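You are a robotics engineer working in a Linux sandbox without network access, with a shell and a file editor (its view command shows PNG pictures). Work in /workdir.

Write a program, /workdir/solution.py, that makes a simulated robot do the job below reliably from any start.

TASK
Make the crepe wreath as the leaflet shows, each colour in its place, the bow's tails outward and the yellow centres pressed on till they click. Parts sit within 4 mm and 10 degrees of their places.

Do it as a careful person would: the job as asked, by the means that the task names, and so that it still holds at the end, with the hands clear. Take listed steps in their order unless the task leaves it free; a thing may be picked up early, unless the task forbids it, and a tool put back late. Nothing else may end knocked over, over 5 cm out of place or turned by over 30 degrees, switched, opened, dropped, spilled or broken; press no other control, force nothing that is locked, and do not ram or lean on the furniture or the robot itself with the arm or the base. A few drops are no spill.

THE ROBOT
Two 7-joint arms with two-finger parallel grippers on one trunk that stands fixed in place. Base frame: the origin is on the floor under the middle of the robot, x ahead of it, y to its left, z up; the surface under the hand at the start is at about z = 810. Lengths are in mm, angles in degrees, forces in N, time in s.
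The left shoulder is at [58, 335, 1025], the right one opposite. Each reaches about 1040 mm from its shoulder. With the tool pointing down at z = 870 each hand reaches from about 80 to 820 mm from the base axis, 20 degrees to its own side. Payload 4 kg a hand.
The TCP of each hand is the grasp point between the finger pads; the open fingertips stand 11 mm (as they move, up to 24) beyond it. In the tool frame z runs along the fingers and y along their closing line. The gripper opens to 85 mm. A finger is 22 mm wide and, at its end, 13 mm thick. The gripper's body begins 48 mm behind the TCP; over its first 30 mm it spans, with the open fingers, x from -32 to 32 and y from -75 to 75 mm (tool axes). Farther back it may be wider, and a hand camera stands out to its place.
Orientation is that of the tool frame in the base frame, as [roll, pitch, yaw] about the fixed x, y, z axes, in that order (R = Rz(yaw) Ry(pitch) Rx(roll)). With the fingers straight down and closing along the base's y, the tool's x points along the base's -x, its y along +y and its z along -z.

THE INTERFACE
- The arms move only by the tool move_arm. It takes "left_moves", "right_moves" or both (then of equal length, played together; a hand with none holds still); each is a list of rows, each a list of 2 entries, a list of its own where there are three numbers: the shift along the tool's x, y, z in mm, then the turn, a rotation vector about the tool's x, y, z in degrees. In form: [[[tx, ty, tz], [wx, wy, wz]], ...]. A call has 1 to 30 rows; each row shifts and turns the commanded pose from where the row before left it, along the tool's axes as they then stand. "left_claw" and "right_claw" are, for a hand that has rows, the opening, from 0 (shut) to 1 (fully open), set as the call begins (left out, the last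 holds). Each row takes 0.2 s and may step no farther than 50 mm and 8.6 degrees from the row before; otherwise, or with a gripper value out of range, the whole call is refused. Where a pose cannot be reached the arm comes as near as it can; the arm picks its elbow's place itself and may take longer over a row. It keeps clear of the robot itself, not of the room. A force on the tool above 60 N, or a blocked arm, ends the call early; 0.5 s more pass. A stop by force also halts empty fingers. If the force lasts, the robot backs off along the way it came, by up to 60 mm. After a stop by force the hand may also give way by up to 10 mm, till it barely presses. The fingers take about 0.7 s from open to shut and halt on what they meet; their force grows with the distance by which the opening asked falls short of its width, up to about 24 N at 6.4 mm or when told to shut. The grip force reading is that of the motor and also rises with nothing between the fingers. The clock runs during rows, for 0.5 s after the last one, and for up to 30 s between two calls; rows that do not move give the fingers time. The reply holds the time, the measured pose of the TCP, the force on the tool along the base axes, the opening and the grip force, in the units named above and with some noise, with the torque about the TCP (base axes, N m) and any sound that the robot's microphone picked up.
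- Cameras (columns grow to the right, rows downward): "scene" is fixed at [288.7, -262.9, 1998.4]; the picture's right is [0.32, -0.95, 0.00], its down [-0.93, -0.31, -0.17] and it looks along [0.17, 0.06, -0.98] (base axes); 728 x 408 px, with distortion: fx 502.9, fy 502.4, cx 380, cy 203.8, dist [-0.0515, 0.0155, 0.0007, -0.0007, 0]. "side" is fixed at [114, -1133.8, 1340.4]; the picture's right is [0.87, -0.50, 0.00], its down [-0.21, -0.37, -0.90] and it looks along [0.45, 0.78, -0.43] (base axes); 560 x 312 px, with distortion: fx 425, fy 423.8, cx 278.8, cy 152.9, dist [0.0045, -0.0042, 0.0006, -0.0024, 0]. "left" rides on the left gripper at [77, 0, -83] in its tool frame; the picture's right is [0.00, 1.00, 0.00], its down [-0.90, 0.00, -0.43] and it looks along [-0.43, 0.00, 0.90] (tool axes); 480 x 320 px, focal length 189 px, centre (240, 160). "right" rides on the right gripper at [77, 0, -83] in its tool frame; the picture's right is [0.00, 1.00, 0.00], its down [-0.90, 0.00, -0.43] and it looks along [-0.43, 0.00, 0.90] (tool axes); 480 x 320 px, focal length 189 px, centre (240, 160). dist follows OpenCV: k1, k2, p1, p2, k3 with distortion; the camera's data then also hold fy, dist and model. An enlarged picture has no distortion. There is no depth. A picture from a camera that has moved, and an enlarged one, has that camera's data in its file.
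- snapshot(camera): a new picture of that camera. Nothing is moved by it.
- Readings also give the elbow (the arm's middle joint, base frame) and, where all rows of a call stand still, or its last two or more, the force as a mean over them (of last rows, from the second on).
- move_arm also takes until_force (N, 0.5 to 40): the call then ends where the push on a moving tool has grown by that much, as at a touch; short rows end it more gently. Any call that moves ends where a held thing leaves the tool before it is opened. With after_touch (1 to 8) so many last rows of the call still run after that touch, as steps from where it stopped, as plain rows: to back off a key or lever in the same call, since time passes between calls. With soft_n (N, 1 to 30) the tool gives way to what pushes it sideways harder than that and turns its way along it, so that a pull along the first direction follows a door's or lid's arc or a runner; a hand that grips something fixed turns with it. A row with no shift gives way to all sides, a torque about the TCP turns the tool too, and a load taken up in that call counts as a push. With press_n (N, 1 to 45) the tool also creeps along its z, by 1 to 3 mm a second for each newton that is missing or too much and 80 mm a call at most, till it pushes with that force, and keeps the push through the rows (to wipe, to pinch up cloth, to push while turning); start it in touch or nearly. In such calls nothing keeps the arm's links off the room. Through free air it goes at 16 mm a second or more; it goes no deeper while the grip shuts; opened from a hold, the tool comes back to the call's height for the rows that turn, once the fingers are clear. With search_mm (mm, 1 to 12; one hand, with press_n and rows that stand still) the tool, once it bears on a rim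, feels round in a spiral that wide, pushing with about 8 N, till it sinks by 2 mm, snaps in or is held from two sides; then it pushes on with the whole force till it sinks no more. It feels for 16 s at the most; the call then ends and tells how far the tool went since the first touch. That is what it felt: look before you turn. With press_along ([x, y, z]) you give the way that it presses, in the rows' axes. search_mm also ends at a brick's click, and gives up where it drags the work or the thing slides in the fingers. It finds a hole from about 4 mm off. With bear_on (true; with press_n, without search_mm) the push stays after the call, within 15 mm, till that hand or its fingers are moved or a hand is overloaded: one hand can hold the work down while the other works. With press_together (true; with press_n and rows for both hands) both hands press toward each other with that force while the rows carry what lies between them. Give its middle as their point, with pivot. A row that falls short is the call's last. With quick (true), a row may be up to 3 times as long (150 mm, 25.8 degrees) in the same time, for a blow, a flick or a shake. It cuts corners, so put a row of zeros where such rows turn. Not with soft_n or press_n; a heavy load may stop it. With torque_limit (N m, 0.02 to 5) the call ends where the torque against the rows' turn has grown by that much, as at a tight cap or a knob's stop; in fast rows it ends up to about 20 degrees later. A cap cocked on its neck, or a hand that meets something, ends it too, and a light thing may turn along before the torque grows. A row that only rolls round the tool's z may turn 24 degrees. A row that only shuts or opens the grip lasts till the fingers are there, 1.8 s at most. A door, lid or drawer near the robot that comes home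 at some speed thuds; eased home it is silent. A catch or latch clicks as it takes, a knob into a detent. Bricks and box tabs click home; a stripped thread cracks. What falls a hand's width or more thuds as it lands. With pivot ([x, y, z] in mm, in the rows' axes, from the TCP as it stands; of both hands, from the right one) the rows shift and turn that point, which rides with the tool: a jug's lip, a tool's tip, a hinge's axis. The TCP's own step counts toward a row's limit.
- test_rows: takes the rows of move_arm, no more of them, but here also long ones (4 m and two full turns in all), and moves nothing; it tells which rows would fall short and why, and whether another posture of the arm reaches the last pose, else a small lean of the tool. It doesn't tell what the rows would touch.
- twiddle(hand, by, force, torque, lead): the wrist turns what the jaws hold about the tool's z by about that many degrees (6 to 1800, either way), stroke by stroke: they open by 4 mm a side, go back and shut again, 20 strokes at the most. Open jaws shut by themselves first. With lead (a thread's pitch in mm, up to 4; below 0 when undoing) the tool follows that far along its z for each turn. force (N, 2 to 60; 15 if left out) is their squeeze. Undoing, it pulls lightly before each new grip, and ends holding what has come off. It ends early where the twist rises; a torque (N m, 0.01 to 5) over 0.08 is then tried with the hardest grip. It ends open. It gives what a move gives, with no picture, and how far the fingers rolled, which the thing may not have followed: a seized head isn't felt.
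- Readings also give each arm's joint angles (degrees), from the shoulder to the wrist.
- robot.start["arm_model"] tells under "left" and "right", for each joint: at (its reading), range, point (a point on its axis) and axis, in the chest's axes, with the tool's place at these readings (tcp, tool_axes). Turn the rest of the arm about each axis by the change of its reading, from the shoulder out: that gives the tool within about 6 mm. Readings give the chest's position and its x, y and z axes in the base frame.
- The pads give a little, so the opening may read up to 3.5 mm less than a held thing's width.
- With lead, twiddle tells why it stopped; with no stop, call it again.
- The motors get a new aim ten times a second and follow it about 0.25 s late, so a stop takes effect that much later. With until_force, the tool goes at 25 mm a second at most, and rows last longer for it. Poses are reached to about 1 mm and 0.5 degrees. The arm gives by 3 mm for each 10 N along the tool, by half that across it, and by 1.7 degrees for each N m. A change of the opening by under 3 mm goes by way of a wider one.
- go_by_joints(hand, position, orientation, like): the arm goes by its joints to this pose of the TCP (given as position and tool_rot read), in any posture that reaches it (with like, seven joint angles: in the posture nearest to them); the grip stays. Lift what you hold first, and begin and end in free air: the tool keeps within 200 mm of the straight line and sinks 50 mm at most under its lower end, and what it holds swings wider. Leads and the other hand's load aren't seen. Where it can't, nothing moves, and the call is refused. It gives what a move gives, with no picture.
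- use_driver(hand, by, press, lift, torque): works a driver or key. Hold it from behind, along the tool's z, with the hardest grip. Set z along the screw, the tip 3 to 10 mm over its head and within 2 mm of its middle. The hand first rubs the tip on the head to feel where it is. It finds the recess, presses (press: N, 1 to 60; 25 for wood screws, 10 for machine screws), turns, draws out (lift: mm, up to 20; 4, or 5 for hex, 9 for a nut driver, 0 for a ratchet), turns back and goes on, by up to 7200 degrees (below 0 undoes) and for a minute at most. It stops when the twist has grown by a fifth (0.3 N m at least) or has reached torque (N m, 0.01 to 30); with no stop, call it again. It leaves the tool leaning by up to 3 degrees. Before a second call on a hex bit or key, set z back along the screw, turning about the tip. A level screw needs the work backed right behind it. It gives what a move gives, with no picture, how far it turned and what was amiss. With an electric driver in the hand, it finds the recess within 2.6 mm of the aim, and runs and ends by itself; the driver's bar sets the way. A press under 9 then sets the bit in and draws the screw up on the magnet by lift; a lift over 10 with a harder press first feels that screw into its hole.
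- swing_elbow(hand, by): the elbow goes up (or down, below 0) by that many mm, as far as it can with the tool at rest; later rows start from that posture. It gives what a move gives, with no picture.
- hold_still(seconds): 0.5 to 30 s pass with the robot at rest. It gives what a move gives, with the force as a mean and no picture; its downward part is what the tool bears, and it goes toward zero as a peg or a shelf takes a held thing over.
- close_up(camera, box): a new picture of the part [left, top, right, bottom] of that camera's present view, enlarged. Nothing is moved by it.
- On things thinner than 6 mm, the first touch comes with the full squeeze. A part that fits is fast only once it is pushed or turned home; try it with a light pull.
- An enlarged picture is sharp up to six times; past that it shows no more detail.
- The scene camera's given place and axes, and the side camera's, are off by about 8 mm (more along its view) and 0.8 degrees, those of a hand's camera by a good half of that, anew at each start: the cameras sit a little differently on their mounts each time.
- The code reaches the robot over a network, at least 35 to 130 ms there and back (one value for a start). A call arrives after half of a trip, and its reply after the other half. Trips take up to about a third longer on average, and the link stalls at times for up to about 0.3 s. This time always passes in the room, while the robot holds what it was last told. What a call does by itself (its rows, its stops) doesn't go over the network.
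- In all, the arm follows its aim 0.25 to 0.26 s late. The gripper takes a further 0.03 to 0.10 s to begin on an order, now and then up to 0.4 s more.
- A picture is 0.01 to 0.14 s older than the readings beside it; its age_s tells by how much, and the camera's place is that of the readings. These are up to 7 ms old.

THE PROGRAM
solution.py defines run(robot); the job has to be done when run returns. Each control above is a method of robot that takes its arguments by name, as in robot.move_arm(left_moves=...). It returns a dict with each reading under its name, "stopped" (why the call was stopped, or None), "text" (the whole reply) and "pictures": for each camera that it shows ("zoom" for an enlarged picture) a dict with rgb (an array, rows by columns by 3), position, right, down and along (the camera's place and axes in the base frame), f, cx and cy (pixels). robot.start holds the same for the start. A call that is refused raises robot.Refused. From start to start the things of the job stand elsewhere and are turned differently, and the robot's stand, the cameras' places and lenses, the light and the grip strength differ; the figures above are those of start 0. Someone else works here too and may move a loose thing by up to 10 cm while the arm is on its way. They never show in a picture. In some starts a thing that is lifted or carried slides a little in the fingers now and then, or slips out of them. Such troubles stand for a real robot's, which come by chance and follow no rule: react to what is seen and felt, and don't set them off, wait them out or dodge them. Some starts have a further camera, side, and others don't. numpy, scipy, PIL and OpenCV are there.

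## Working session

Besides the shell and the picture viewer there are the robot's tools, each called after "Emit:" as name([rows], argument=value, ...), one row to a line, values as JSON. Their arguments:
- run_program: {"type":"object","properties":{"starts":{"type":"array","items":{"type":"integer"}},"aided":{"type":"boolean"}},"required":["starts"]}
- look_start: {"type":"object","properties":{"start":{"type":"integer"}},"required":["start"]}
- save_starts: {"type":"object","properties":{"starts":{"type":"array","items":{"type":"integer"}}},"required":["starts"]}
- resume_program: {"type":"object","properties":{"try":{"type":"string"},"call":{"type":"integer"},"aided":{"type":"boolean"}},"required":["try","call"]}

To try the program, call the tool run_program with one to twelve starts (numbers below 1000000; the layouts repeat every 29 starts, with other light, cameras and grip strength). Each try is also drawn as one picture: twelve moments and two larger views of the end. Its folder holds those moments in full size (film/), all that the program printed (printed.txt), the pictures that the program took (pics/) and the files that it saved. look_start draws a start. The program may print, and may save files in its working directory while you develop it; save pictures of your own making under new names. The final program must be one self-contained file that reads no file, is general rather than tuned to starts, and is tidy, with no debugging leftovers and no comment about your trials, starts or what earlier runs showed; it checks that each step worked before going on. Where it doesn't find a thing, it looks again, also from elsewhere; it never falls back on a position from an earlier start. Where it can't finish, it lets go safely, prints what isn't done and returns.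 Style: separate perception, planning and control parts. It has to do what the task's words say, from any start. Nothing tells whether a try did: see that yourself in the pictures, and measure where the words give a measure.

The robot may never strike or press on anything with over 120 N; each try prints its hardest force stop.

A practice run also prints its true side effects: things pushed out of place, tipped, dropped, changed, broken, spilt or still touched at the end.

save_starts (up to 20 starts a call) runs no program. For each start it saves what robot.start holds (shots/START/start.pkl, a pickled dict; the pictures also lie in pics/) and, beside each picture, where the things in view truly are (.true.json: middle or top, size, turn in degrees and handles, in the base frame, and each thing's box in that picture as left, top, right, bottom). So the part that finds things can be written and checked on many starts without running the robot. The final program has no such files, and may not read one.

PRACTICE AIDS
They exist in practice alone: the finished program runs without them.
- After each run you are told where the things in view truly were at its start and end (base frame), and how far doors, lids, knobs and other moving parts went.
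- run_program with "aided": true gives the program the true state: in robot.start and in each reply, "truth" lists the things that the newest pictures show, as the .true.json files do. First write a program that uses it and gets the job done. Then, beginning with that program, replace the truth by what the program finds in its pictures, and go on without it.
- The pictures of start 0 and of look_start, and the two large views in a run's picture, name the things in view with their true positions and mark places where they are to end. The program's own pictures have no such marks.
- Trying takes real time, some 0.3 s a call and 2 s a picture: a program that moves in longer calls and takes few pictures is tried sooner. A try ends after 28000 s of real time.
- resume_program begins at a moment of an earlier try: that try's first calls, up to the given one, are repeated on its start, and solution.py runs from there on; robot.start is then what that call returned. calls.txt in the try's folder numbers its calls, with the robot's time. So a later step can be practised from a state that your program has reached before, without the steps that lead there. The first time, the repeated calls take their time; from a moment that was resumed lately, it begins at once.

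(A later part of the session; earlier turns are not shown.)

```bash
cd /workdir; cat src/f_plan.py
```

```text
# ======================================================================================
# Planning
# ======================================================================================

UPPER_ARM, FOREARM, WRIST_TO_TCP = 420.8, 314.4, 309.5
TILTS = (0, 8, 16, 24, 32, 40, 48, 55)
CRUISE = 64.0       # how high over the table the fingertips and their load travel
TOO_COSTLY = 30.0   # costs have no unit; a plan that costs more is not carried out
LEAN_COST = 0.4     # for each degree by which a part is left leaning
ROW_SHIFT, ROW_TURN = 40.0, 8.0


def barrier(value, soft, hard):
    """Nothing up to the soft limit, 2 at the hard one, and steep beyond it."""
    excess = np.maximum((value - soft) / (hard - soft), 0)
    return 2 * excess ** 2 + 60 * np.maximum(excess - 1, 0)


def wrist_of(stances):
    return stances[..., :3] - WRIST_TO_TCP * tool_axes(stances)[..., 2]


def elbow_of(shoulder, wrist):
    """Where the elbow stands when it is as high as it can be."""
    stretch = np.linalg.norm(wrist - shoulder, axis=-1, keepdims=True)
    line = (wrist - shoulder) / stretch
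    along = np.minimum((stretch ** 2 + UPPER_ARM ** 2 - FOREARM ** 2) / (2 * stretch), UPPER_ARM)
    return shoulder + along * line + np.sqrt(UPPER_ARM ** 2 - along ** 2) * unit(UP - line * line[..., 2:])


def strain(shoulder, stances):
    """The cost of nearing the ends of the arm's reach and joints, or a straight wrist."""
    axes, wrist = tool_axes(stances), wrist_of(stances)
    line, forearm = wrist - shoulder, wrist - elbow_of(shoulder, wrist)
    stretch, fingers = np.linalg.norm(line, axis=-1), axes[..., 2]
    twist = abs(bearing(np.einsum("...i,...ij->...j", forearm, axes)))
    least_bend = angle_between(line, fingers) - angle_between(line, forearm)
    return (barrier(stretch, 698, 718) + barrier(stretch, 335, 295) + barrier(twist, 130, 165)
            + barrier(angle_between(forearm, fingers), 98, 110) + barrier(least_bend, 26, 12))


def hand_spheres(opening):
    """The hand as rows of (x, y, z, radius, the gap it should keep), in the tool's frame."""
    tip, inner = finger_reach(opening), opening / 2
    side = [(x, inner + 4, tip - back, 5, 5) for x in (-6, 6) for back in (5, 18)]
    side += [(0, inner + 13, tip - 36, 14, 8), (0, inner * 0.6 + 24, -42, 19, 10), (0, 56, -68, 19, 14)]
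    middle = [(0, 0, -85, 38, 14), (0, 0, -125, 42, 14), (0, 0, -175, 48, 20), (0, 0, -240, 55, 25),
              (0, 0, -310, 62, 25), (82, 0, -93, 30, 16), (50, 0, -115, 25, 14)]
    return np.vstack([side, np.array(side) * [1, -1, 1, 1, 1], middle])


def card_distance(leaflet, points):
    """How far points are from the leaflet with its stand, or from the wall behind it."""
    x, y, z = np.moveaxis(leaflet.inverse() @ points, -1, 0)
    slope = np.hypot(CARD_BACK, CARD_TOP)
    beyond = np.array([(z * CARD_BACK - x * CARD_TOP) / slope, abs(y) - CARD_WIDTH / 2,
                       (x * CARD_BACK + z * CARD_TOP) / slope - slope])
    distance = np.linalg.norm(beyond.clip(min=0), axis=0) + beyond.max(0).clip(max=0)
    return np.minimum(distance, WALL_BEHIND_CARD - x)


class Obstacles:
    """The leaflet, and the other things as a cloud of points; those below the floor do not count."""

    def __init__(self, scene, without=None, floor=TABLE_Z):
        wreath = [circle(radius, RING_TOP, 120) for radius in (80, 90, 100, 110, RING_RADIUS)]
        wreath.append(filled(wreath_shape(scene.mounted)[len(RING):]))
        parts = [part.pose @ filled(part.kind.shape) for part in scene.sure_parts() if part is not without]
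        points = np.vstack([scene.ring @ np.vstack(wreath)] + parts)
        self.tree = cKDTree(np.unique(np.round(points[points[:, 2] > floor] / 2) * 2, axis=0))
        self.leaflet = scene.leaflet

    def room(self, points):
        return np.minimum(self.tree.query(points)[0], card_distance(self.leaflet, points))

    def crowding(self, stances, spheres, card_gap=26):
        centres = stances[:, None, :3] + np.einsum("nij,sj->nsi", tool_axes(stances), spheres[:, :3])
        radii, wanted = spheres[:, 3], spheres[:, 4]
        gaps, low = np.full(centres.shape[:2], 90.0), centres[..., 2] - radii - wanted < self.tree.maxes[2]
        gaps[low] = self.tree.query(centres[low], distance_upper_bound=90)[0].clip(max=90)
        return np.maximum(barrier((gaps - radii) / wanted, 1, 0),
                          barrier(card_distance(self.leaflet, centres) - radii, card_gap, 8)).max(1)


def effort(shoulder, stances, obstacles, spheres):
    cost = strain(shoulder, stances)
    possible = cost < TOO_COSTLY
    cost[possible] += obstacles.crowding(stances[possible], spheres)
    return cost


def station_cost(shoulder, stances, obstacles, rise):
    """The cost of working at the stances, and of looking with open fingers from the rise above them."""
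    narrow, wide = hand_spheres(31), hand_spheres(FULLY_OPEN)
    swing = wrap(stances[..., 3] - bearing(wrist_of(stances) - shoulder))
    return (np.maximum(effort(shoulder, stances, obstacles, narrow),
                       effort(shoulder, moved(stances, rise * UP), obstacles, wide))
            + (stances[..., 4] / 25) ** 2 + (swing / 130) ** 2)


def best_of(costs):
    return np.unravel_index(costs.argmin(), costs.shape)


def grasps_of(kind):
    """Every way to hold a part: its grips, and the hand's stances for them in the part's frame."""
    grips, stances = [], []
    for grip in kind.grips:
        for tilt in TILTS:
            low_end = np.interp(tilt, [0, 15, 50], [0, 7, 9.5])
            stance = np.array([0, 0, 0, grip.heading, tilt], float)
            height = grip.tip_height + (FINGER_WIDTH / 2 - low_end) * np.sin(np.radians(tilt))
            grips.append(grip)
            stances.append(moved(stance, height * UP - pose_of(stance) @ [-low_end, 0, FINGER_REACH]))
    return grips, np.array(stances)


def plan_seats(scene, shoulder, kind, peg, grasps):
    """For each turn that the part may sit in and each grasp: cost, seating stance, viewing stance."""
    seat = scene.seat(kind, peg)
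    frames = [Pose.level(seat.p, seat.yaw + yaw) for yaw in range(0, 360, kind.symmetry)]
    stances, rise = on_frames(frames, grasps), TABLE_Z + CRUISE - seat.p[2]
    obstacles = Obstacles(scene, floor=seat.p[2] + min(grip.tip_height for grip in kind.grips))
    lookouts = np.array([moved(stances, rise * UP + 66 * toward(stances[..., 3] + aside))
                         for aside in (138, -138)])
    looking = effort(shoulder, lookouts, obstacles, hand_spheres(31))
    lookouts = np.where((looking[0] < looking[1])[..., None], lookouts[0], lookouts[1])
    return station_cost(shoulder, stances, obstacles, rise) + looking.min(0) / 2, stances, lookouts


def plan_spots(scene, shoulder, part, near, grasps, onward):
    """For some free spots and turns and each grasp: the cost and the stance of setting a part down.

    onward is the shoulder of the arm that is to take it from there.
    """
    spots, obstacles = grid(np.arange(*WORK_DEPTH, 25), span(1000, 25), [TABLE_Z]), Obstacles(scene, part)
    spots, radius = spots[scene.off_outline(spots) < 0], part.kind.radius
    worth = (barrier(apart(spots, onward), 600, 740) + barrier(apart(spots, onward), 400, 280)
             + barrier(apart(spots, shoulder), 660, 1000) + apart(spots, near) / 500
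             + 3 * barrier(obstacles.room(spots) - radius, 36, 20)
             + 3 * barrier(apart(spots, scene.ring.p) - radius, 190, 165)
             + sum(barrier(apart(spots, spot), 110, 90) for spot in scene.taken))
    chosen = []
    for index in np.argsort(worth):
        if len(chosen) < 14 and all(apart(spots[index], spots[other]) > 45 for other in chosen):
            chosen.append(index)
    stances = on_frames([Pose.level(spots[index], yaw) for index in chosen for yaw in HEADINGS], grasps)
    cost = station_cost(shoulder, stances, obstacles, CRUISE)
    return cost + np.repeat(worth[chosen], len(HEADINGS))[:, None], stances


def table_gaps(stances):
    """How high over the table the fingertips are, and the rest of the hand."""
    upward, body = tool_axes(stances)[:, 2], hand_spheres(31)
    body, heights = body[body[:, 3] > 15], stances[:, 2] - TABLE_Z
    return (heights + (upward @ FINGERTIPS.T).min(1),
            heights + (upward @ body[:, :3].T - body[:, 3]).min(1))


def layings_of(kind, held):
    """The stances, over a spot's frame, that can lay a held part down, and the lean it is left with."""
    tilts = np.r_[span(60, 4), np.clip(stance_of(held.inverse())[4], -60, 60)]
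    stances = grid([0], [0], [TABLE_Z], [0], tilts)
    axes, (tips, body) = tool_axes(stances), table_gaps(stances)
    lowest = np.minimum((axes[:, 2] @ (held @ filled(kind.shape)).T).min(1), tips)
    stances[:, :3] = -np.c_[(axes @ (held @ kind.middle))[:, :2], lowest]
    possible = body - lowest > 16
    return stances[possible], angle_between(axes @ held.R[:, 2], UP)[possible]


def plan_laying(scene, shoulder, part, held, near, onward):
    """The stance that lays a held part on a free spot, as upright as the hand can turn it."""
    grasps, leans = layings_of(part.kind, held)
    good = leans < leans.min() + 30
    costs, stances = plan_spots(scene, shoulder, part, near, grasps[good], onward)
    return stances[best_of(costs + LEAN_COST * leans[good])]


@dataclass
class Pick:
    cost: float
    side: str
    part: Part
    grip: Grip
    stance: np.ndarray
    onward: str = None      # the arm that takes over after the part is set down; None to mount it


def plan_pick(scene, shoulders, sides, parts, peg):
    """The best way to take one of the parts: to its peg at once, or else to a better place."""
    kind = parts[0].kind
    grips, grasps = grasps_of(kind)
    shallow = np.array([grip.tip_height / 8 for grip in grips])
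    taking = {(side, part): shallow + station_cost(shoulders[side], on_frames([part.pose], grasps)[0],
                                                   obstacles, CRUISE)
              for part in parts for obstacles in [Obstacles(scene, without=part)] for side in sides}

    def option(side, part, costs, onward=None):
        best = costs.argmin()
        return Pick(costs[best], side, part, grips[best], on_frames([part.pose], grasps)[0, best], onward)

    def by_way_of_table(side, part, onward):
        costs = taking[side, part].copy()
        good = np.argsort(costs)[:20]
        laying = plan_spots(scene, shoulders[side], part, part.pose.p, grasps[good], shoulders[onward])[0]
        costs[good] += laying.min(0)
        costs[np.setdiff1d(np.arange(len(costs)), good)] = np.inf
        return option(side, part, costs, onward)

    side, part = min(taking, key=lambda key: taking[key].min())
    if peg is None:
        onward = min(shoulders, key=lambda side: apart(shoulders[side], scene.ring.p))
    else:
        seating = {side: plan_seats(scene, shoulders[side], kind, peg, grasps)[0].min(0)
                   for side in shoulders}
        onward = min(seating, key=lambda side: seating[side].min())
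        direct = min((option(*key, taking[key] + seating[key[0]]) for key in taking),
                     key=lambda pick: pick.cost)
        ideal = taking[side, part].min() + seating[onward].min()
        if direct.cost < min(ideal + 2.5 + 4 * part.moves, TOO_COSTLY):
            return direct
    return min((by_way_of_table(side, part, onward) for side in sides), key=lambda pick: pick.cost)


def in_the_way(scene, kind, peg):
    """The loose parts that a part would cover, or hem in, once it is on its peg."""
    cover = cKDTree((scene.seat(kind, peg) @ filled(kind.shape))[:, :2])
    return [part for part in scene.sure_parts()
            if cover.query((part.pose @ filled(part.kind.shape))[:, :2])[0].min() < 6
            or cover.query(part.pose.p[:2])[0] < 22]


def finger_gaps(stances, grip, points):
    """How near any of the points comes to the space that the fingers sweep as they close."""
    x, y, z = np.einsum("nij,npi->jnp", tool_axes(stances), points - stances[:, None, :3])
    beyond = [abs(x) - FINGER_WIDTH / 2, z - FINGER_REACH,
              grip.width / 2 + 1 - abs(y), abs(y) - grip.opening / 2 - FINGER_THICKNESS]
    return np.max(beyond, axis=0).min(1, initial=10)


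def grasps_of_fallen(part, around):
    """Ways to hold a part as it lies among the points around it: costs, grips and stances."""
    kind, own, found = part.kind, filled(part.kind.shape), []
    across, depth = grid(span(9, 3), [0, 2, 4, 6]).T
    offsets = np.c_[across, np.zeros_like(depth), FINGER_REACH - depth]
    for grip in kind.grips:
        line = toward(grip.heading - 90)
        roll = abs(angle_between(part.pose.R @ line, UP) - 90)
        if roll > 48:
            continue
        core = part.pose @ ((grip.tip_height + kind.height) / 2 * UP)
        points = np.vstack([around, part.pose @ own[abs(own @ line) > grip.width / 2 + 0.5]])
        points = points[apart(points, core) < 50]
        points = np.vstack([points - drop * UP for drop in range(0, 36, 7)])    # nothing may overhang
        points = points[points[:, 2] > core[2] - 20]
        for tilt in span(56, 8):
            stance = np.r_[core, bearing(part.pose.R @ line) + 90, tilt]
            stances = moved(np.tile(stance, (len(offsets), 1)), -offsets @ tool_axes(stance).T)
            tips, body = table_gaps(stances)
            costs = (barrier(finger_gaps(stances, grip, points), 1.5, -0.5) + barrier(tips, 2.5, 0.5)
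                     + barrier(body, 22, 14) + 0.35 * (6 - depth) + 0.08 * abs(across) + (roll / 8) ** 2)
            found.append((costs.min(), grip, stances[costs.argmin()]))
    return found


def plan_rescue(scene, shoulders, part, random):
    """A way to take a part that does not lie flat, and to turn it as far upright as may be.

    Near-equal ways are drawn by lot, so that one that fails is not tried again and again.
    """
    grasps = grasps_of_fallen(part, Obstacles(scene, part).tree.data)
    costs, grips, stances = (np.array(column) for column in zip(*grasps))
    leans = np.array([layings_of(part.kind, pose_of(stance).inverse() @ part.pose)[1].min()
                      for stance in stances])
    costs += random.uniform(0, 1.2, len(costs))
    obstacles = Obstacles(scene, part, floor=min(part.pose.p[2] + 20, TABLE_Z + 40))
    sides = list(shoulders)
    taking = costs + [station_cost(shoulders[side], stances, obstacles, CRUISE) for side in sides]
    arm, best = best_of(np.where(taking < TOO_COSTLY, taking + LEAN_COST * leans, np.inf))
    return Pick(taking[arm, best], sides[arm], part, grips[best], stances[best], sides[arm])


def plan_vantage(scene, shoulder, point, distance, earlier):
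    """A stance from which the camera sees a point from that far, and not from the earlier places."""
    stances, options = grid([0], [0], [0], HEADINGS, [20, 32, 44]), []
    for side in (-1, 1):
        sight = CAMERA @ (distance * unit(np.array([0.3 * side, -0.27, 1])))
        options.append(moved(stances, point - tool_axes(stances) @ sight))
    stances = np.vstack(options)
    cameras = stances[:, :3] + tool_axes(stances) @ CAMERA.p
    cost = (station_cost(shoulder, stances, Obstacles(scene), 0)
            + barrier(stances[:, 2] - TABLE_Z, 130, 100) - 0.8 * (stances[:, 4] / 25) ** 2
            + sum(barrier(angle_between(cameras - point, place - point), 36, -4) * 4 for place in earlier))
    return cost.min(), stances[cost.argmin()]


def sweep(shoulder, start, goal, per_row=1):
    """Stances a row apart: the wrist goes straight, and the hand never winds past the shoulder."""
    ends = np.array([start, goal], float)
    wrists = wrist_of(ends)
    outward = bearing(wrists - shoulder)
    ends[:, 3] = outward + wrap(ends[:, 3] - outward)

    def stances(count):
        shares = np.linspace(0, 1, count + 1)[:, None]
        path = ends[0] + shares * (ends[1] - ends[0])
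        return moved(path, (wrists[0] + shares * (wrists[1] - wrists[0]) - wrist_of(path)) * [1, 1, 0])

    steps = np.diff(stances(16), axis=0) * 16
    rows = max(np.linalg.norm(steps[:, :3], axis=1).max() / ROW_SHIFT, np.hypot(*steps[0, 3:]) / ROW_TURN)
    return stances((int(rows) + 1) * per_row)[1:]


def plan_route(shoulder, start, goal, obstacles, spheres):
    """A way to the goal, direct or by the best of some detours.

    Returns by how much it is worse than its two ends, and its stances.
    """
    per_row = 5

    def costs(stances):
        crowding = obstacles.crowding(stances, spheres, 40) if obstacles else np.zeros(len(stances))
        return np.array([strain(shoulder, stances) / 2, crowding])

    at_ends = costs(np.array([start, goal]))

    def route(*stops):
        path = np.vstack([sweep(shoulder, a, b, per_row) for a, b in zip(stops, stops[1:])])
        ends = np.array([start, goal])[:, None, :3]
        nearness = np.exp(-(np.linalg.norm(path[:, :3] - ends, axis=2) / 50) ** 2)
        excess = (costs(path) - (at_ends[..., None] * nearness).max(1)).clip(min=0)
        return excess.max(1).sum(), path[per_row - 1::per_row]

    routes = [route(start, goal)]
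    if routes[0][0] > 0.6:
        random, direct = np.random.default_rng(0), routes[0][1]
        offsets = random.normal(size=(400, 5)) * [90, 90, 30, 30, 10] * random.uniform(0.2, 1.3, (400, 1))
        offsets[:, 2] = abs(offsets[:, 2]) + abs(offsets[:, 4])
        stops = direct[random.integers(len(direct), size=400)] + offsets
        stops[:, 4] = stops[:, 4].clip(min(0, start[4], goal[4]), TILTS[-1])
        routes += [route(start, stop, goal) for stop in stops]
    return min(routes, key=lambda found: found[0] + 0.03 * len(found[1]))
```

```bash
cd /workdir; cat src/g_hand.py
```

```text
# ======================================================================================
# Control
# ======================================================================================

STILL = [[0, 0, 0], [0, 0, 0]]


class Setback(Exception):
    """A step went wrong, but may be tried again after a fresh look."""


class Bump(Setback):
    """The hand met something where it expected free air."""


class Astray(Setback):
    """A part is not where it should be, and has to be looked for between two places."""

    def __init__(self, kind, what, place, other_place=None):
        super().__init__(f"the {kind.name} {what}")
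        self.kind, self.places = kind, np.array([place, place if other_place is None else other_place])


@dataclass
class Load:
    part: Part
    grip: Grip
    pose: Pose      # of the part, in the tool's frame


class Hand:
    """One arm with its gripper and camera."""

    def __init__(self, robot, side):
        self.robot, self.side, self.sign = robot, side, 1 if side == "left" else -1
        self.shoulder = np.array(robot.start["chest position"]) + [58, 335 * self.sign, 0]
        self.park = np.array([290, 500 * self.sign, TABLE_Z + 330, 15 * self.sign, 0])
        self.read(robot.start)
        self.aim = self.pose        # the commanded pose, which the rows start from
        self.mount = CAMERA
        self.load = None

    # ---- Readings and pictures

    def read(self, reply):
        def own(name):
            return np.array(reply[f"{self.side}_{name}"], float)

        self.pose = Pose(own("position"), Rotation.from_euler("xyz", own("tool_rot"), degrees=True).as_matrix())
        self.opening, self.force = float(own("grip_width")), own("contact_force")
        self.elbow, self.joints = own("elbow"), own("joint angles")

    @property
    def stance(self):
        return stance_of(self.pose)

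    @property
    def wound_up(self):
        """Whether the arm has strayed from its usual posture toward the end of a joint's range."""
        return self.joints[5] < 0 or abs(self.joints[[0, 2]]).max() > 125 or abs(self.joints[4:]).max() > 168

    def snapshot(self):
        return self.robot.snapshot(camera=self.side)["pictures"][self.side]

    def close_up(self, points):
        """An enlarged picture of the part of the camera's view that takes in the points."""
        seen = (self.pose @ self.mount).inverse() @ points
        pixels = PICTURE_SIZE / 2 + FOCAL_LENGTH * seen[:, :2] / np.maximum(seen[:, 2:], 20)
        low, high = pixels.min(0).clip(0, PICTURE_SIZE), pixels.max(0).clip(0, PICTURE_SIZE)
        half = PICTURE_SIZE / 2 * np.clip(((high - low) / PICTURE_SIZE).max(), 0.2, 1)
        middle = np.clip((low + high) / 2, half, PICTURE_SIZE - half)
        return self.enlarged([int(edge) for edge in np.r_[middle - half, middle + half]])

    def enlarged(self, box):
        return self.robot.close_up(camera=self.side, box=box)["pictures"]["zoom"]

    def view(self, picture, blockers=()):
        """A picture just taken, in the base frame, with the gripper and its load masked."""
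        solids = gripper_solids(self.opening)
        if self.load:
            solids += [self.load.pose @ piece.points for piece in self.load.part.kind.shape]
        return View(picture, self.pose @ self.mount, [self.pose @ solid for solid in solids] + list(blockers))

    def inner_view(self, picture):
        """A picture just taken, in the tool's frame."""
        return View(picture, self.mount, gripper_solids(self.opening))

    # ---- Moves

    def send(self, rows, opening=None, **options):
        if opening is not None:
            options[f"{self.side}_claw"] = min(opening / FULLY_OPEN, 1.0)
        for first in range(0, len(rows), 30):
            try:
                reply = self.robot.move_arm(**{f"{self.side}_moves": rows[first:first + 30]}, **options)
            except self.robot.Refused as refusal:
                self.aim = self.pose
                raise Setback(f"a move was refused: {refusal}") from refusal
            self.read(reply)
            if reply["stopped"]:
                self.aim = self.pose
                break
        if self.load and abs(self.opening - self.load.grip.width) > 3.5:
            part = self.load.part
            self.release()
            raise Astray(part.kind, "slipped", self.pose.p, part.pose.p)
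        return reply

    def wait(self, rows=2, opening=None):
        self.send([STILL] * rows, opening)

    def rows_through(self, poses):
        rows = []
        for pose in poses:
            step, self.aim = self.aim.inverse() @ pose, pose
            rows.append([step.p.tolist(), turn_vector(step.R).tolist()])
        return rows

    def miss(self):
        return np.r_[self.pose.p - self.aim.p, turn_vector(self.pose.R @ self.aim.R.T)]

    def follow(self, path, opening=None):
        """Moves through free air along stances that are a row apart."""
        reply = self.send(self.rows_through(map(pose_of, path)) + [STILL] * 2, opening)
        if reply["stopped"] or np.linalg.norm(self.force) > 6:
            raise Bump(f"the {self.side} arm met something on its way")
        for _ in range(4):
            before = self.pose
            if np.linalg.norm(self.miss()) < 4:
                break
            self.wait(3)
            if np.linalg.norm(self.pose.p - before.p) < 0.5:
                break
        miss = self.miss()
        if np.linalg.norm(miss[:3]) > 4 or np.linalg.norm(miss[3:]) > 1.5:
            self.aim = self.pose
        else:
            self.aim = self.aim.nudged(miss * [0.6, 0.6, 0.6, 0.25, 0.25, 0.25])
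        if np.linalg.norm(miss[:3]) > 14 or np.linalg.norm(miss[3:]) > 4:
            raise Setback(f"the {self.side} arm fell short")

    def go(self, stance, opening=None):
        self.follow(sweep(self.shoulder, stance_of(self.aim), stance), opening)

    def rise_to(self, height):
        """Goes straight up till the fingertips and the load are that high over the table."""
        low_points = [FINGERTIPS] + ([self.load.pose @ filled(self.load.part.kind.shape)] if self.load else [])
        lowest = (self.pose @ np.vstack(low_points))[:, 2].min()
        if lowest < TABLE_Z + height - 5:
            self.go(moved(stance_of(self.aim), (TABLE_Z + height - lowest) * UP))

    def shift(self, by, rest=2):
        self.send(self.rows_through([self.aim.shifted(by)]) + [STILL] * rest)

    def feel_down(self, stance, opening=None):
        """Goes down to a stance, slowly at the end, and stops at a touch. Returns the height left."""
        start, goal = self.aim, pose_of(stance)
        length, by = np.linalg.norm(goal.p - start.p), turn_vector(goal.R @ start.R.T)
        left = np.r_[np.arange(length - 5, 8, -5), 8, 6, 4, 2, 0]
        poses = [start.nudged(np.r_[goal.p - start.p, by] * (1 - rest / length)) for rest in left[left < length]]
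        self.send(self.rows_through(poses), opening, until_force=3.5)
        return self.pose.p[2] - goal.p[2]

    def centre_load(self, point):
        """Brings the load's axis over a point, in steps small enough not to upset the arm."""
        for near_enough in np.linspace(0.4, 0.9, 8):
            miss = (point - self.pose @ self.load.pose.p) * [1, 1, 0]
            size = np.linalg.norm(miss)
            if size < near_enough:
                return
            self.shift(miss * (1 if size < 0.9 else 0.7 if size < 3 else min(1, 20 / size)))

    def press_down(self, force, depth, search=None):
        """Creeps straight down by up to that depth, till it pushes with that force."""
        options = {"search_mm": search} if search else {}
        reply = self.send([STILL] * int(depth / 3.2 + 4), press_n=force,
                          press_along=(-UP @ self.pose.R).tolist(), **options)
        self.aim = self.pose
        return reply["text"]

    def ease_off(self):
        """Takes back the push that is left after a press."""
        for _ in range(3):
            if self.force[2] < 3:
                return
            self.shift(0.27 * (self.force[2] - 1) * UP, rest=1)
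            self.aim = self.pose

    def grip(self, grip):
        """Shuts the fingers. If they do not meet the grip's width, opens them again and returns False."""
        self.wait(4, 0)
        if abs(self.opening - grip.width) < 2.5:
            return True
        self.open_to(grip.opening)
        return False

    def open_to(self, opening):
        for _ in range(3):
            self.wait(3, opening)
            if self.opening > opening - 3:
                break

    def release(self):
        grip, self.load = self.load.grip, None
        self.open_to(grip.opening)

    def raise_elbow(self):
        sag = elbow_of(self.shoulder, wrist_of(self.stance))[2] - self.elbow[2]
        if sag > 25:
            try:
                self.read(self.robot.swing_elbow(hand=self.side, by=float(sag)))
                self.aim = Pose(self.pose.p, self.aim.R)
            except self.robot.Refused:
                pass

    def unwind(self):
        """Goes by its joints to the parking stance, in the usual posture."""
        goal = pose_of(self.park)
        try:
            self.read(self.robot.go_by_joints(
                hand=self.side, position=goal.p.tolist(), like=[-35 * self.sign, 0, 0, 95, 0, 85, 20 * self.sign],
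                orientation=Rotation.from_matrix(goal.R).as_euler("xyz", degrees=True).tolist()))
            self.aim = self.pose
        except self.robot.Refused:
            pass
```

```bash
cd /workdir; cat src/h_job.py
```

```text
# ======================================================================================
# The job
# ======================================================================================

# Stances from which the left hand looks over the table; the right hand takes their mirror images.
SURVEY = np.array([(440, 120, 1190, 0, 35), (470, 120, 1190, 0, 56), (350, 150, 1190, 0, 15),
                   (460, 540, 1190, 15, 32)], float)
GRIPPER_BOX = [110, 150, 370, 320]
FAIR_FIT = 0.42     # the least share of a shape's edges that must be found for it to count as seen
GOOD_FIT = 0.66     # the same, for a part that might lie any way
TRIES = 10


class Job:
    def __init__(self, robot):
        self.hands = {side: Hand(robot, side) for side in ("left", "right")}
        self.shoulders = {side: hand.shoulder for side, hand in self.hands.items()}
        self.calibrated = {side: 0.0 for side in self.hands}
        self.scene = Scene()
        self.random = np.random.default_rng(0)
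        self.surveys, self.viewpoints = 0, deque(maxlen=2)
        self.in_doubt = True    # whether the table has to be surveyed before the next step
        self.astray = []        # the parts that have to be looked for before it

    # ---- Getting about

    def nearest_hand(self, point):
        return min(self.hands.values(), key=lambda hand: apart(hand.shoulder, point))

    def travel(self, hand, goal, opening=None):
        """Takes a hand to a stance over the table, with the other one out of the way."""
        for other in self.hands.values():
            if other is not hand and apart(other.pose.p, other.park) > 40:
                self.cross(other, other.park)
        self.cross(hand, goal, opening)

    def cross(self, hand, goal, opening=None):
        hand.rise_to(CRUISE)
        spheres = hand_spheres(opening or hand.opening)
        if hand.load:
            rim = hand.load.pose @ circle(hand.load.part.kind.radius - 6, 6, 10)
            spheres = np.vstack([spheres, np.c_[rim, np.full((len(rim), 2), 6)]])
        obstacles = Obstacles(self.scene) if self.scene.ring else None
        cost, path = plan_route(hand.shoulder, stance_of(hand.aim), goal, obstacles, spheres)
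        if cost > TOO_COSTLY / 2:
            raise Setback(f"no clear way for the {hand.side} hand")
        hand.follow(path, opening)

    def untangle(self):
        """Brings an arm that has wound itself up back to its usual posture."""
        for hand in self.hands.values():
            if hand.wound_up:
                with suppress(Setback):
                    hand.rise_to(150)
                    self.cross(hand, hand.park)
                if hand.pose.p[2] > TABLE_Z + 130:
                    hand.unwind()

    # ---- Looking

    def survey(self):
        """Looks over the whole table with both hands, each time from other places."""
        aside = self.surveys and 70 * toward(137.5 * self.surveys + 60) * [0.6, 1, 0]
        self.surveys += 1
        shots = []
        for hand in self.hands.values():
            for stance in moved(SURVEY, aside) * [1, hand.sign, 1, hand.sign, 1]:
                self.travel(hand, stance, FULLY_OPEN)
                shots.append((hand, hand.pose, hand.snapshot()))
                if self.calibrated[hand.side] < 0.9:
                    mount, share = camera_mount(hand.enlarged(GRIPPER_BOX))
                    if share > self.calibrated[hand.side]:
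                        hand.mount, self.calibrated[hand.side] = mount, share

        def views(blockers):
            return [View(picture, pose @ hand.mount,
                         [pose @ solid for solid in gripper_solids(FULLY_OPEN)] + blockers)
                    for hand, pose, picture in shots]

        scene = self.scene
        score, leaflet = find_leaflet([view for number, view in enumerate(views([]))
                                       if number % len(SURVEY) < 2])
        if score < 0.4:
            raise Setback("the leaflet was not seen")
        scene.leaflet = leaflet
        ring = spot_wreath(views(scene.card_solids()), scene.mounted)[1]
        if ring is None:
            raise Setback("the ring was not seen")
        scene.ring = ring
        self.find_wreath(self.nearest_hand(ring.p))
        scene.loose = find_parts(views(scene.card_solids() + scene.wreath_solids()), 620)
        scene.loose = scene.sure_parts()
        places = [scene.ring @ circle(RING_RADIUS, 0)] + [part.pose.p for part in scene.loose]
        scene.outline = np.vstack(places + ([] if scene.outline is None else [scene.outline]))
        self.in_doubt = False

    def hover_over(self, hand, point, distance=360):
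        """Brings the hand's camera to where it sees a point, each time from another side."""
        cost, stance = plan_vantage(self.scene, hand.shoulder, point, distance, self.viewpoints)
        if cost < TOO_COSTLY:
            self.travel(hand, stance)
        self.viewpoints.append((hand.pose @ hand.mount).p)

    def find_wreath(self, hand):
        """Finds the wreath afresh."""
        scene = self.scene
        for distance in 2 * (340, 380, 420):
            self.hover_over(hand, scene.ring.p, distance)
            rough = spot_wreath([hand.view(hand.snapshot(), scene.card_solids())], scene.mounted)[1]
            if rough is None:
                continue
            view = hand.view(hand.close_up(rough @ circle(165, 20)), scene.card_solids())
            scene.ring, share = fit_wreath(view, scene.mounted, rough)
            in_view = sample(view.open, view.project(rough @ circle(PEG_CIRCLE, 20))[None]).mean()
            if share > 0.55 and in_view > 0.8 and (scene.mounted or self.find_key(hand)):
                return
        raise Setback("the wreath was not found")

    def find_key(self, hand):
        """Turns the bare ring's frame to its key: the one peg that is no pin. False if none stands out."""
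        feet = [self.scene.ring @ peg_pose(peg) for peg in range(PEGS)]
        likeness = [key_likeness(hand.view(hand.close_up(foot @ circle(20, 15))), foot) for foot in feet]
        runner_up, key = np.argsort(likeness)[-2:]
        self.scene.ring = Pose.level(self.scene.ring.p, feet[key].yaw)
        return likeness[key] > max(0.05, likeness[runner_up] + 0.15)

    def hunt(self, kind, places):
        """Looks around one place after another for parts of a kind that are not accounted for."""
        scene = self.scene
        for place in places:
            place = np.r_[place[:2], TABLE_Z]
            hand = self.nearest_hand(place)
            self.hover_over(hand, place)
            points = find_strays(hand.view(hand.snapshot(), scene.card_solids()), kind, scene.pieces())
            points = points[(apart(points, place) < 300) & (scene.off_outline(points) < 150)]
            if sum(self.locate(kind, point) for point in points[:3]):
                return

    def locate(self, kind, point):
        """Looks at a point from three sides. If a loose part of the kind lies there, notes how."""
        scene, hand, views = self.scene, self.nearest_hand(point), []
        for _ in range(3):
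            self.hover_over(hand, point, 290)
            views.append(hand.view(hand.close_up(point + circle(kind.radius + 32, 0)), scene.card_solids()))
        pose, merit = fit_fallen(views, kind, scene.pieces(), point)
        seats = [scene.seat(*step) for step in scene.mounted if step[0] is kind]
        if merit < GOOD_FIT or any(np.linalg.norm(pose.p - seat.p) < 3.5 for seat in seats):
            return False
        part = Part(kind, pose, 1.1, located=True)
        scene.loose = [other for other in scene.loose if apart(other.pose.p, pose.p) > 6] + [part]
        if part.flat:
            part.pose = on_table(pose)
        return True

    # ---- Taking and setting down

    def pick(self, parts, peg):
        """Takes one of the parts. Returns the hand, and the arm that is to take over, if any."""
        scene = self.scene
        plan = plan_pick(scene, self.shoulders, self.hands, parts, peg)
        if plan.cost > TOO_COSTLY:
            plan.part.score -= 0.1
            raise Setback(f"no way to take the {plan.part.kind.name}")
        hand = self.hands[plan.side]
        self.travel(hand, moved(plan.stance, (CRUISE + 6) * UP), FULLY_OPEN)
        hand.raise_elbow()
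        part = self.examine(hand, plan.part)
        plan = plan_pick(scene, self.shoulders, [hand.side], [part], peg)
        if plan.cost > TOO_COSTLY:
            raise Setback(f"no way to take the {part.kind.name}")
        self.travel(hand, moved(plan.stance, CRUISE * UP), plan.grip.opening)
        self.take(hand, part, plan.grip, plan.stance)
        return hand, plan.onward

    def examine(self, hand, expected):
        """The part under the hand, as it lies now."""
        scene, kind, picture = self.scene, expected.kind, hand.snapshot()
        found = scene.notice(hand.view(picture, scene.card_solids() + scene.wreath_solids()), 240)
        found = [part for part in found if overlap(part, expected)]
        part = found[0] if found else expected
        if part.kind is kind:
            scene.forget(part)
            view = hand.view(picture, scene.card_solids())
            pose, share = fit_lying(view, kind, part.pose, 5, 24 if kind in BLOOMS else 12)
            if share > (FAIR_FIT if found else 0.75):
                if kind.tumbles and not expected.located:
                    view = hand.view(hand.close_up(pose @ circle(kind.radius + 20, 6)), scene.card_solids())
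                    if looks_tumbled(view, kind, pose):
                        raise Astray(kind, "has tumbled over", pose.p)
                part.pose, part.score = pose, 1.0
                scene.loose.append(part)
                return part
        if scene.short_of(kind):
            raise Astray(kind, "is not where it was", expected.pose.p)
        raise Setback(f"the {kind.name} has been moved")

    def take(self, hand, part, grip, stance):
        kind = part.kind
        if hand.feel_down(stance, grip.opening) > kind.height - grip.tip_height - 3.5:
            raise Setback(f"the fingers met something above the {kind.name}")
        if not hand.grip(grip):
            raise Setback(f"the fingers missed the {kind.name}")
        view = hand.view(hand.close_up(part.pose @ circle(max(0.75 * kind.radius, 20), 6)))
        off_middle = (hand.pose.inverse() @ part.pose.p)[1]
        pose, share = fit_lying(view, kind, part.pose.shifted(-off_middle * hand.pose.R[:, 1]), 3, 8)
        self.scene.forget(part)
        if share < FAIR_FIT - 0.1:
            hand.open_to(grip.opening)
            raise Astray(kind, "was not seen between the fingers", part.pose.p)
        hand.load = Load(part, grip, hand.pose.inverse() @ pose)

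    def take_fallen(self, part):
        """Grips a part that does not lie flat, and returns the hand."""
        plan = plan_rescue(self.scene, self.shoulders, part, self.random)
        hand, kind = self.hands[plan.side], part.kind
        if plan.cost < TOO_COSTLY:
            self.travel(hand, moved(plan.stance, CRUISE * UP), plan.grip.opening)
            hand.raise_elbow()
        self.scene.forget(part)
        if plan.cost >= TOO_COSTLY or hand.feel_down(plan.stance) > 5 or not hand.grip(plan.grip):
            raise Astray(kind, "could not be gripped as it lies", part.pose.p)
        held = hand.pose.inverse() @ part.pose
        hand.load = Load(part, plan.grip, held.shifted([0, -(held @ kind.middle)[1], 0]))
        return hand

    def set_down(self, hand, onward):
        """Lays the load on a free spot, handy for the arm that takes it next."""
        scene, part, held = self.scene, hand.load.part, hand.load.pose
        for _ in range(3):
            stance = plan_laying(scene, hand.shoulder, part, held, hand.pose.p, self.shoulders[onward])
            self.travel(hand, moved(stance, CRUISE * UP))
            if hand.feel_down(moved(stance, -3 * UP)) < 10:
                break
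            scene.taken.append(hand.pose @ held.p)
        lying = hand.pose @ held
        hand.release()
        if lying.lean < 15:
            scene.loose.append(Part(part.kind, on_table(lying), moves=part.moves + 1))
        else:
            self.astray.append(Astray(part.kind, "was left leaning", lying.p))
        hand.rise_to(CRUISE)

    # ---- Mounting

    def plan_seat(self, hand, peg):
        grasp = stance_of(hand.load.pose.inverse())[None]
        costs, stances, lookouts = plan_seats(self.scene, hand.shoulder, hand.load.part.kind, peg, grasp)
        best = best_of(costs)
        if costs[best] > TOO_COSTLY:
            raise Setback("the peg is out of reach with this grip")
        return stances[best], lookouts[best]

    def sight_load(self, hand, picture):
        """Measures the load in the fingers. False if it had to be found anew, having slid."""
        load = hand.load
        held, share = fit_held(hand.inner_view(picture), load.part.kind, load.pose)
        change = load.pose.inverse() @ held
        if share < 0.5 or change.lean > 20 or np.linalg.norm(change.p) > 7:
            raise Setback(f"the {load.part.kind.name} has shifted in the fingers")
        unmoved, load.pose = held is load.pose, held
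        return unmoved

    def sight_peg(self, hand, peg):
        """From beside the peg, measures it and the load. False if the wreath is not where it was."""
        scene = self.scene
        self.travel(hand, self.plan_seat(hand, peg)[1])
        picture = hand.close_up(np.vstack([scene.ring @ peg_pose(peg) @ circle(32, 15),
                                           hand.pose @ hand.load.pose @ circle(24, 6)]))
        self.sight_load(hand, picture)
        view = hand.view(picture, scene.card_solids())
        ring, share, peg_share = fit_peg(view, scene.mounted, scene.ring, peg)
        if min(share, peg_share) < FAIR_FIT:
            return False
        scene.ring = ring
        return True

    def insert(self, hand, peg, search):
        """Lowers the load onto its peg and presses it home. False if it does not get there."""
        kind = hand.load.part.kind
        seat, depth = self.scene.seat(kind, peg).p, peg_height(peg) - kind.seat + 3.5
        for _ in range(3):
            stance = self.plan_seat(hand, peg)[0]
            self.travel(hand, moved(stance, (TABLE_Z + CRUISE - seat[2]) * UP))
            if self.sight_load(hand, hand.close_up(hand.pose @ hand.load.pose @ circle(55, 6))):
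                break
        if hand.feel_down(moved(stance, depth * UP)) > 3:
            return False
        hand.wait()
        hand.centre_load(seat)
        return self.press_home(hand, seat, depth, search)

    def press_home(self, hand, seat, depth, search=None):
        """Presses the load down. True if it gets to its seat; a centre has to click or go no farther."""
        kind = hand.load.part.kind
        heard = hand.press_down(kind.press, depth, search)
        for force in (1, 1.6, None):
            miss = hand.pose @ hand.load.pose.p - seat
            clicked, beside = "snap" in heard, apart(miss, UP) > 3 + (search or 0) or miss[2] < -3.5
            if force is None or beside or (clicked if kind is CENTRE else miss[2] < 1.2):
                break
            heard += hand.press_down(force * kind.press, max(miss[2], 0) + 4)
        hand.ease_off()
        if kind is CENTRE:
            return clicked or (not beside and abs(miss[2]) < 1.2)
        return not beside and miss[2] < 3.5

    def mount(self, hand, peg):
        """Takes the load to its peg and presses it home."""
        failures = 0
        for _ in range(6):
            if not self.sight_peg(hand, peg):
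                self.find_wreath(hand)
            elif self.insert(hand, peg, search=3 if failures else None):
                return
            else:
                failures += 1
                if failures == 2:
                    break
        raise Setback(f"the {hand.load.part.kind.name} did not go on")

    def leave_mounted(self, hand, peg):
        kind = hand.load.part.kind
        hand.release()
        self.scene.mounted.append((kind, peg))
        hand.rise_to(CRUISE + 25)
        hand.wait(3, FULLY_OPEN)
        self.confirm(hand, kind, peg)

    def inspect(self, hand, kind, peg):
        """Whether the top part on a peg is seen to sit in its place."""
        scene = self.scene
        view = hand.view(hand.close_up(scene.ring @ peg_pose(peg) @ circle(55, 15)), scene.card_solids())
        ring, share, _ = fit_peg(view, scene.mounted, scene.ring, peg)
        seat = ring @ seat_pose(kind, peg)
        pose, part_share = fit_lying(view, kind, seat, 3, 12)
        return min(share, part_share) > FAIR_FIT and sits_on(seat, kind, pose)

    def confirm(self, hand, kind, peg):
        """Looks at a mounted part, from elsewhere if in doubt, and strikes it off if it is not on."""
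        for _ in range(3):
            if self.inspect(hand, kind, peg):
                return
            self.find_wreath(hand)
        self.scene.mounted.remove((kind, peg))
        raise Astray(kind, "does not sit right", self.scene.seat(kind, peg).p)

    def check_wreath(self):
        """Looks once more at the top part on every peg."""
        hand = self.nearest_hand(self.scene.ring.p)
        self.find_wreath(hand)
        for peg in range(PEGS):
            self.confirm(hand, CENTRE if peg else BOW, peg)

    # ---- The steps

    def take_stock(self, kind):
        """Looks for whatever has gone astray, till a part of the kind is at hand."""
        scene = self.scene
        while self.astray:
            lost = self.astray.pop()
            if scene.mounted:
                self.find_wreath(self.nearest_hand(scene.ring.p))
            self.hunt(lost.kind, [lost.places[0] + share * (lost.places[1] - lost.places[0])
                                  for share in (0.1, 0, 0.5, 0.9)])
        if all(part.flat for part in scene.loose) and (self.in_doubt or not scene.at_hand(kind)):
            self.survey()
            if scene.short_of(kind):
                places = scene.ring.p + grid(span(600, 300), span(900, 300), [0])
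                places = places[scene.off_outline(places) < 100]
                self.hunt(kind, [scene.ring.p, *sorted(places, key=lambda place: apart(place, scene.ring.p))])
        if not scene.at_hand(kind) and all(part.flat for part in scene.loose):
            raise Setback(f"no {kind.name} is in sight")

    def advance(self, kind, peg):
        """Does the next thing toward a step: rights a fallen part, clears its place, or mounts its part."""
        scene = self.scene
        self.untangle()
        self.take_stock(kind)
        fallen = [part for part in scene.loose if not part.flat]
        blocking = in_the_way(scene, kind, peg)
        strangers = [part for part in blocking if part.kind is not kind or len(blocking) > 1]
        if fallen:
            part, seat = fallen[0], scene.seat(kind, peg)
            hand = self.take_fallen(part)
            seated = (part.kind is kind and sits_on(seat, kind, part.pose)
                      and self.press_home(hand, seat.p, 8))
            onward = None if seated else hand.side
        else:
            hand, onward = (self.pick(strangers[:1], None) if strangers
                            else self.pick(blocking or scene.at_hand(kind), peg))
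            if not onward:
                self.mount(hand, peg)
        if onward:
            self.set_down(hand, onward)
        else:
            self.leave_mounted(hand, peg)

    def recover(self):
        """Leaves both hands empty and above the table."""
        for hand in self.hands.values():
            hand.wait()
            hand.aim = hand.pose
            if hand.load:
                self.set_down(hand, hand.side)
            hand.rise_to(CRUISE)

    def work(self):
        """Takes the steps in their order. Returns the setback that made it give up, if any."""
        setbacks, rounds, troubled = Counter(), Counter(), False
        while True:
            step = (self.scene.steps_left() or [None])[0]
            rounds[step] += 1
            try:
                if troubled:
                    self.recover()
                    troubled = False
                elif rounds[step] > 4 * TRIES:
                    return Setback("no headway was made")
                elif step:
                    self.advance(*step)
                else:
                    return self.check_wreath()
            except Setback as setback:
                setbacks[step], troubled = setbacks[step] + 1, True
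                self.in_doubt |= isinstance(setback, Bump) or setbacks[step] % 3 == 0
                if isinstance(setback, Astray):
                    self.astray.append(setback)
                if setbacks[step] == TRIES:
                    return setback

    def withdraw(self):
        """Lays down what a hand still holds, and takes both hands away from the work."""
        for hand in self.hands.values():
            for _ in range(3):
                with suppress(Setback):
                    if hand.load:
                        self.set_down(hand, hand.side)
                    self.cross(hand, hand.park, FULLY_OPEN)
                    break


def run(robot):
    job = Job(robot)
    setback = job.work()
    job.withdraw()
    if setback:
        left = ", ".join(f"{kind.name} on peg {peg}" for kind, peg in job.scene.steps_left())
        print(f"Gave up: {setback}. Not done: {left or 'the last look at the wreath'}")
```

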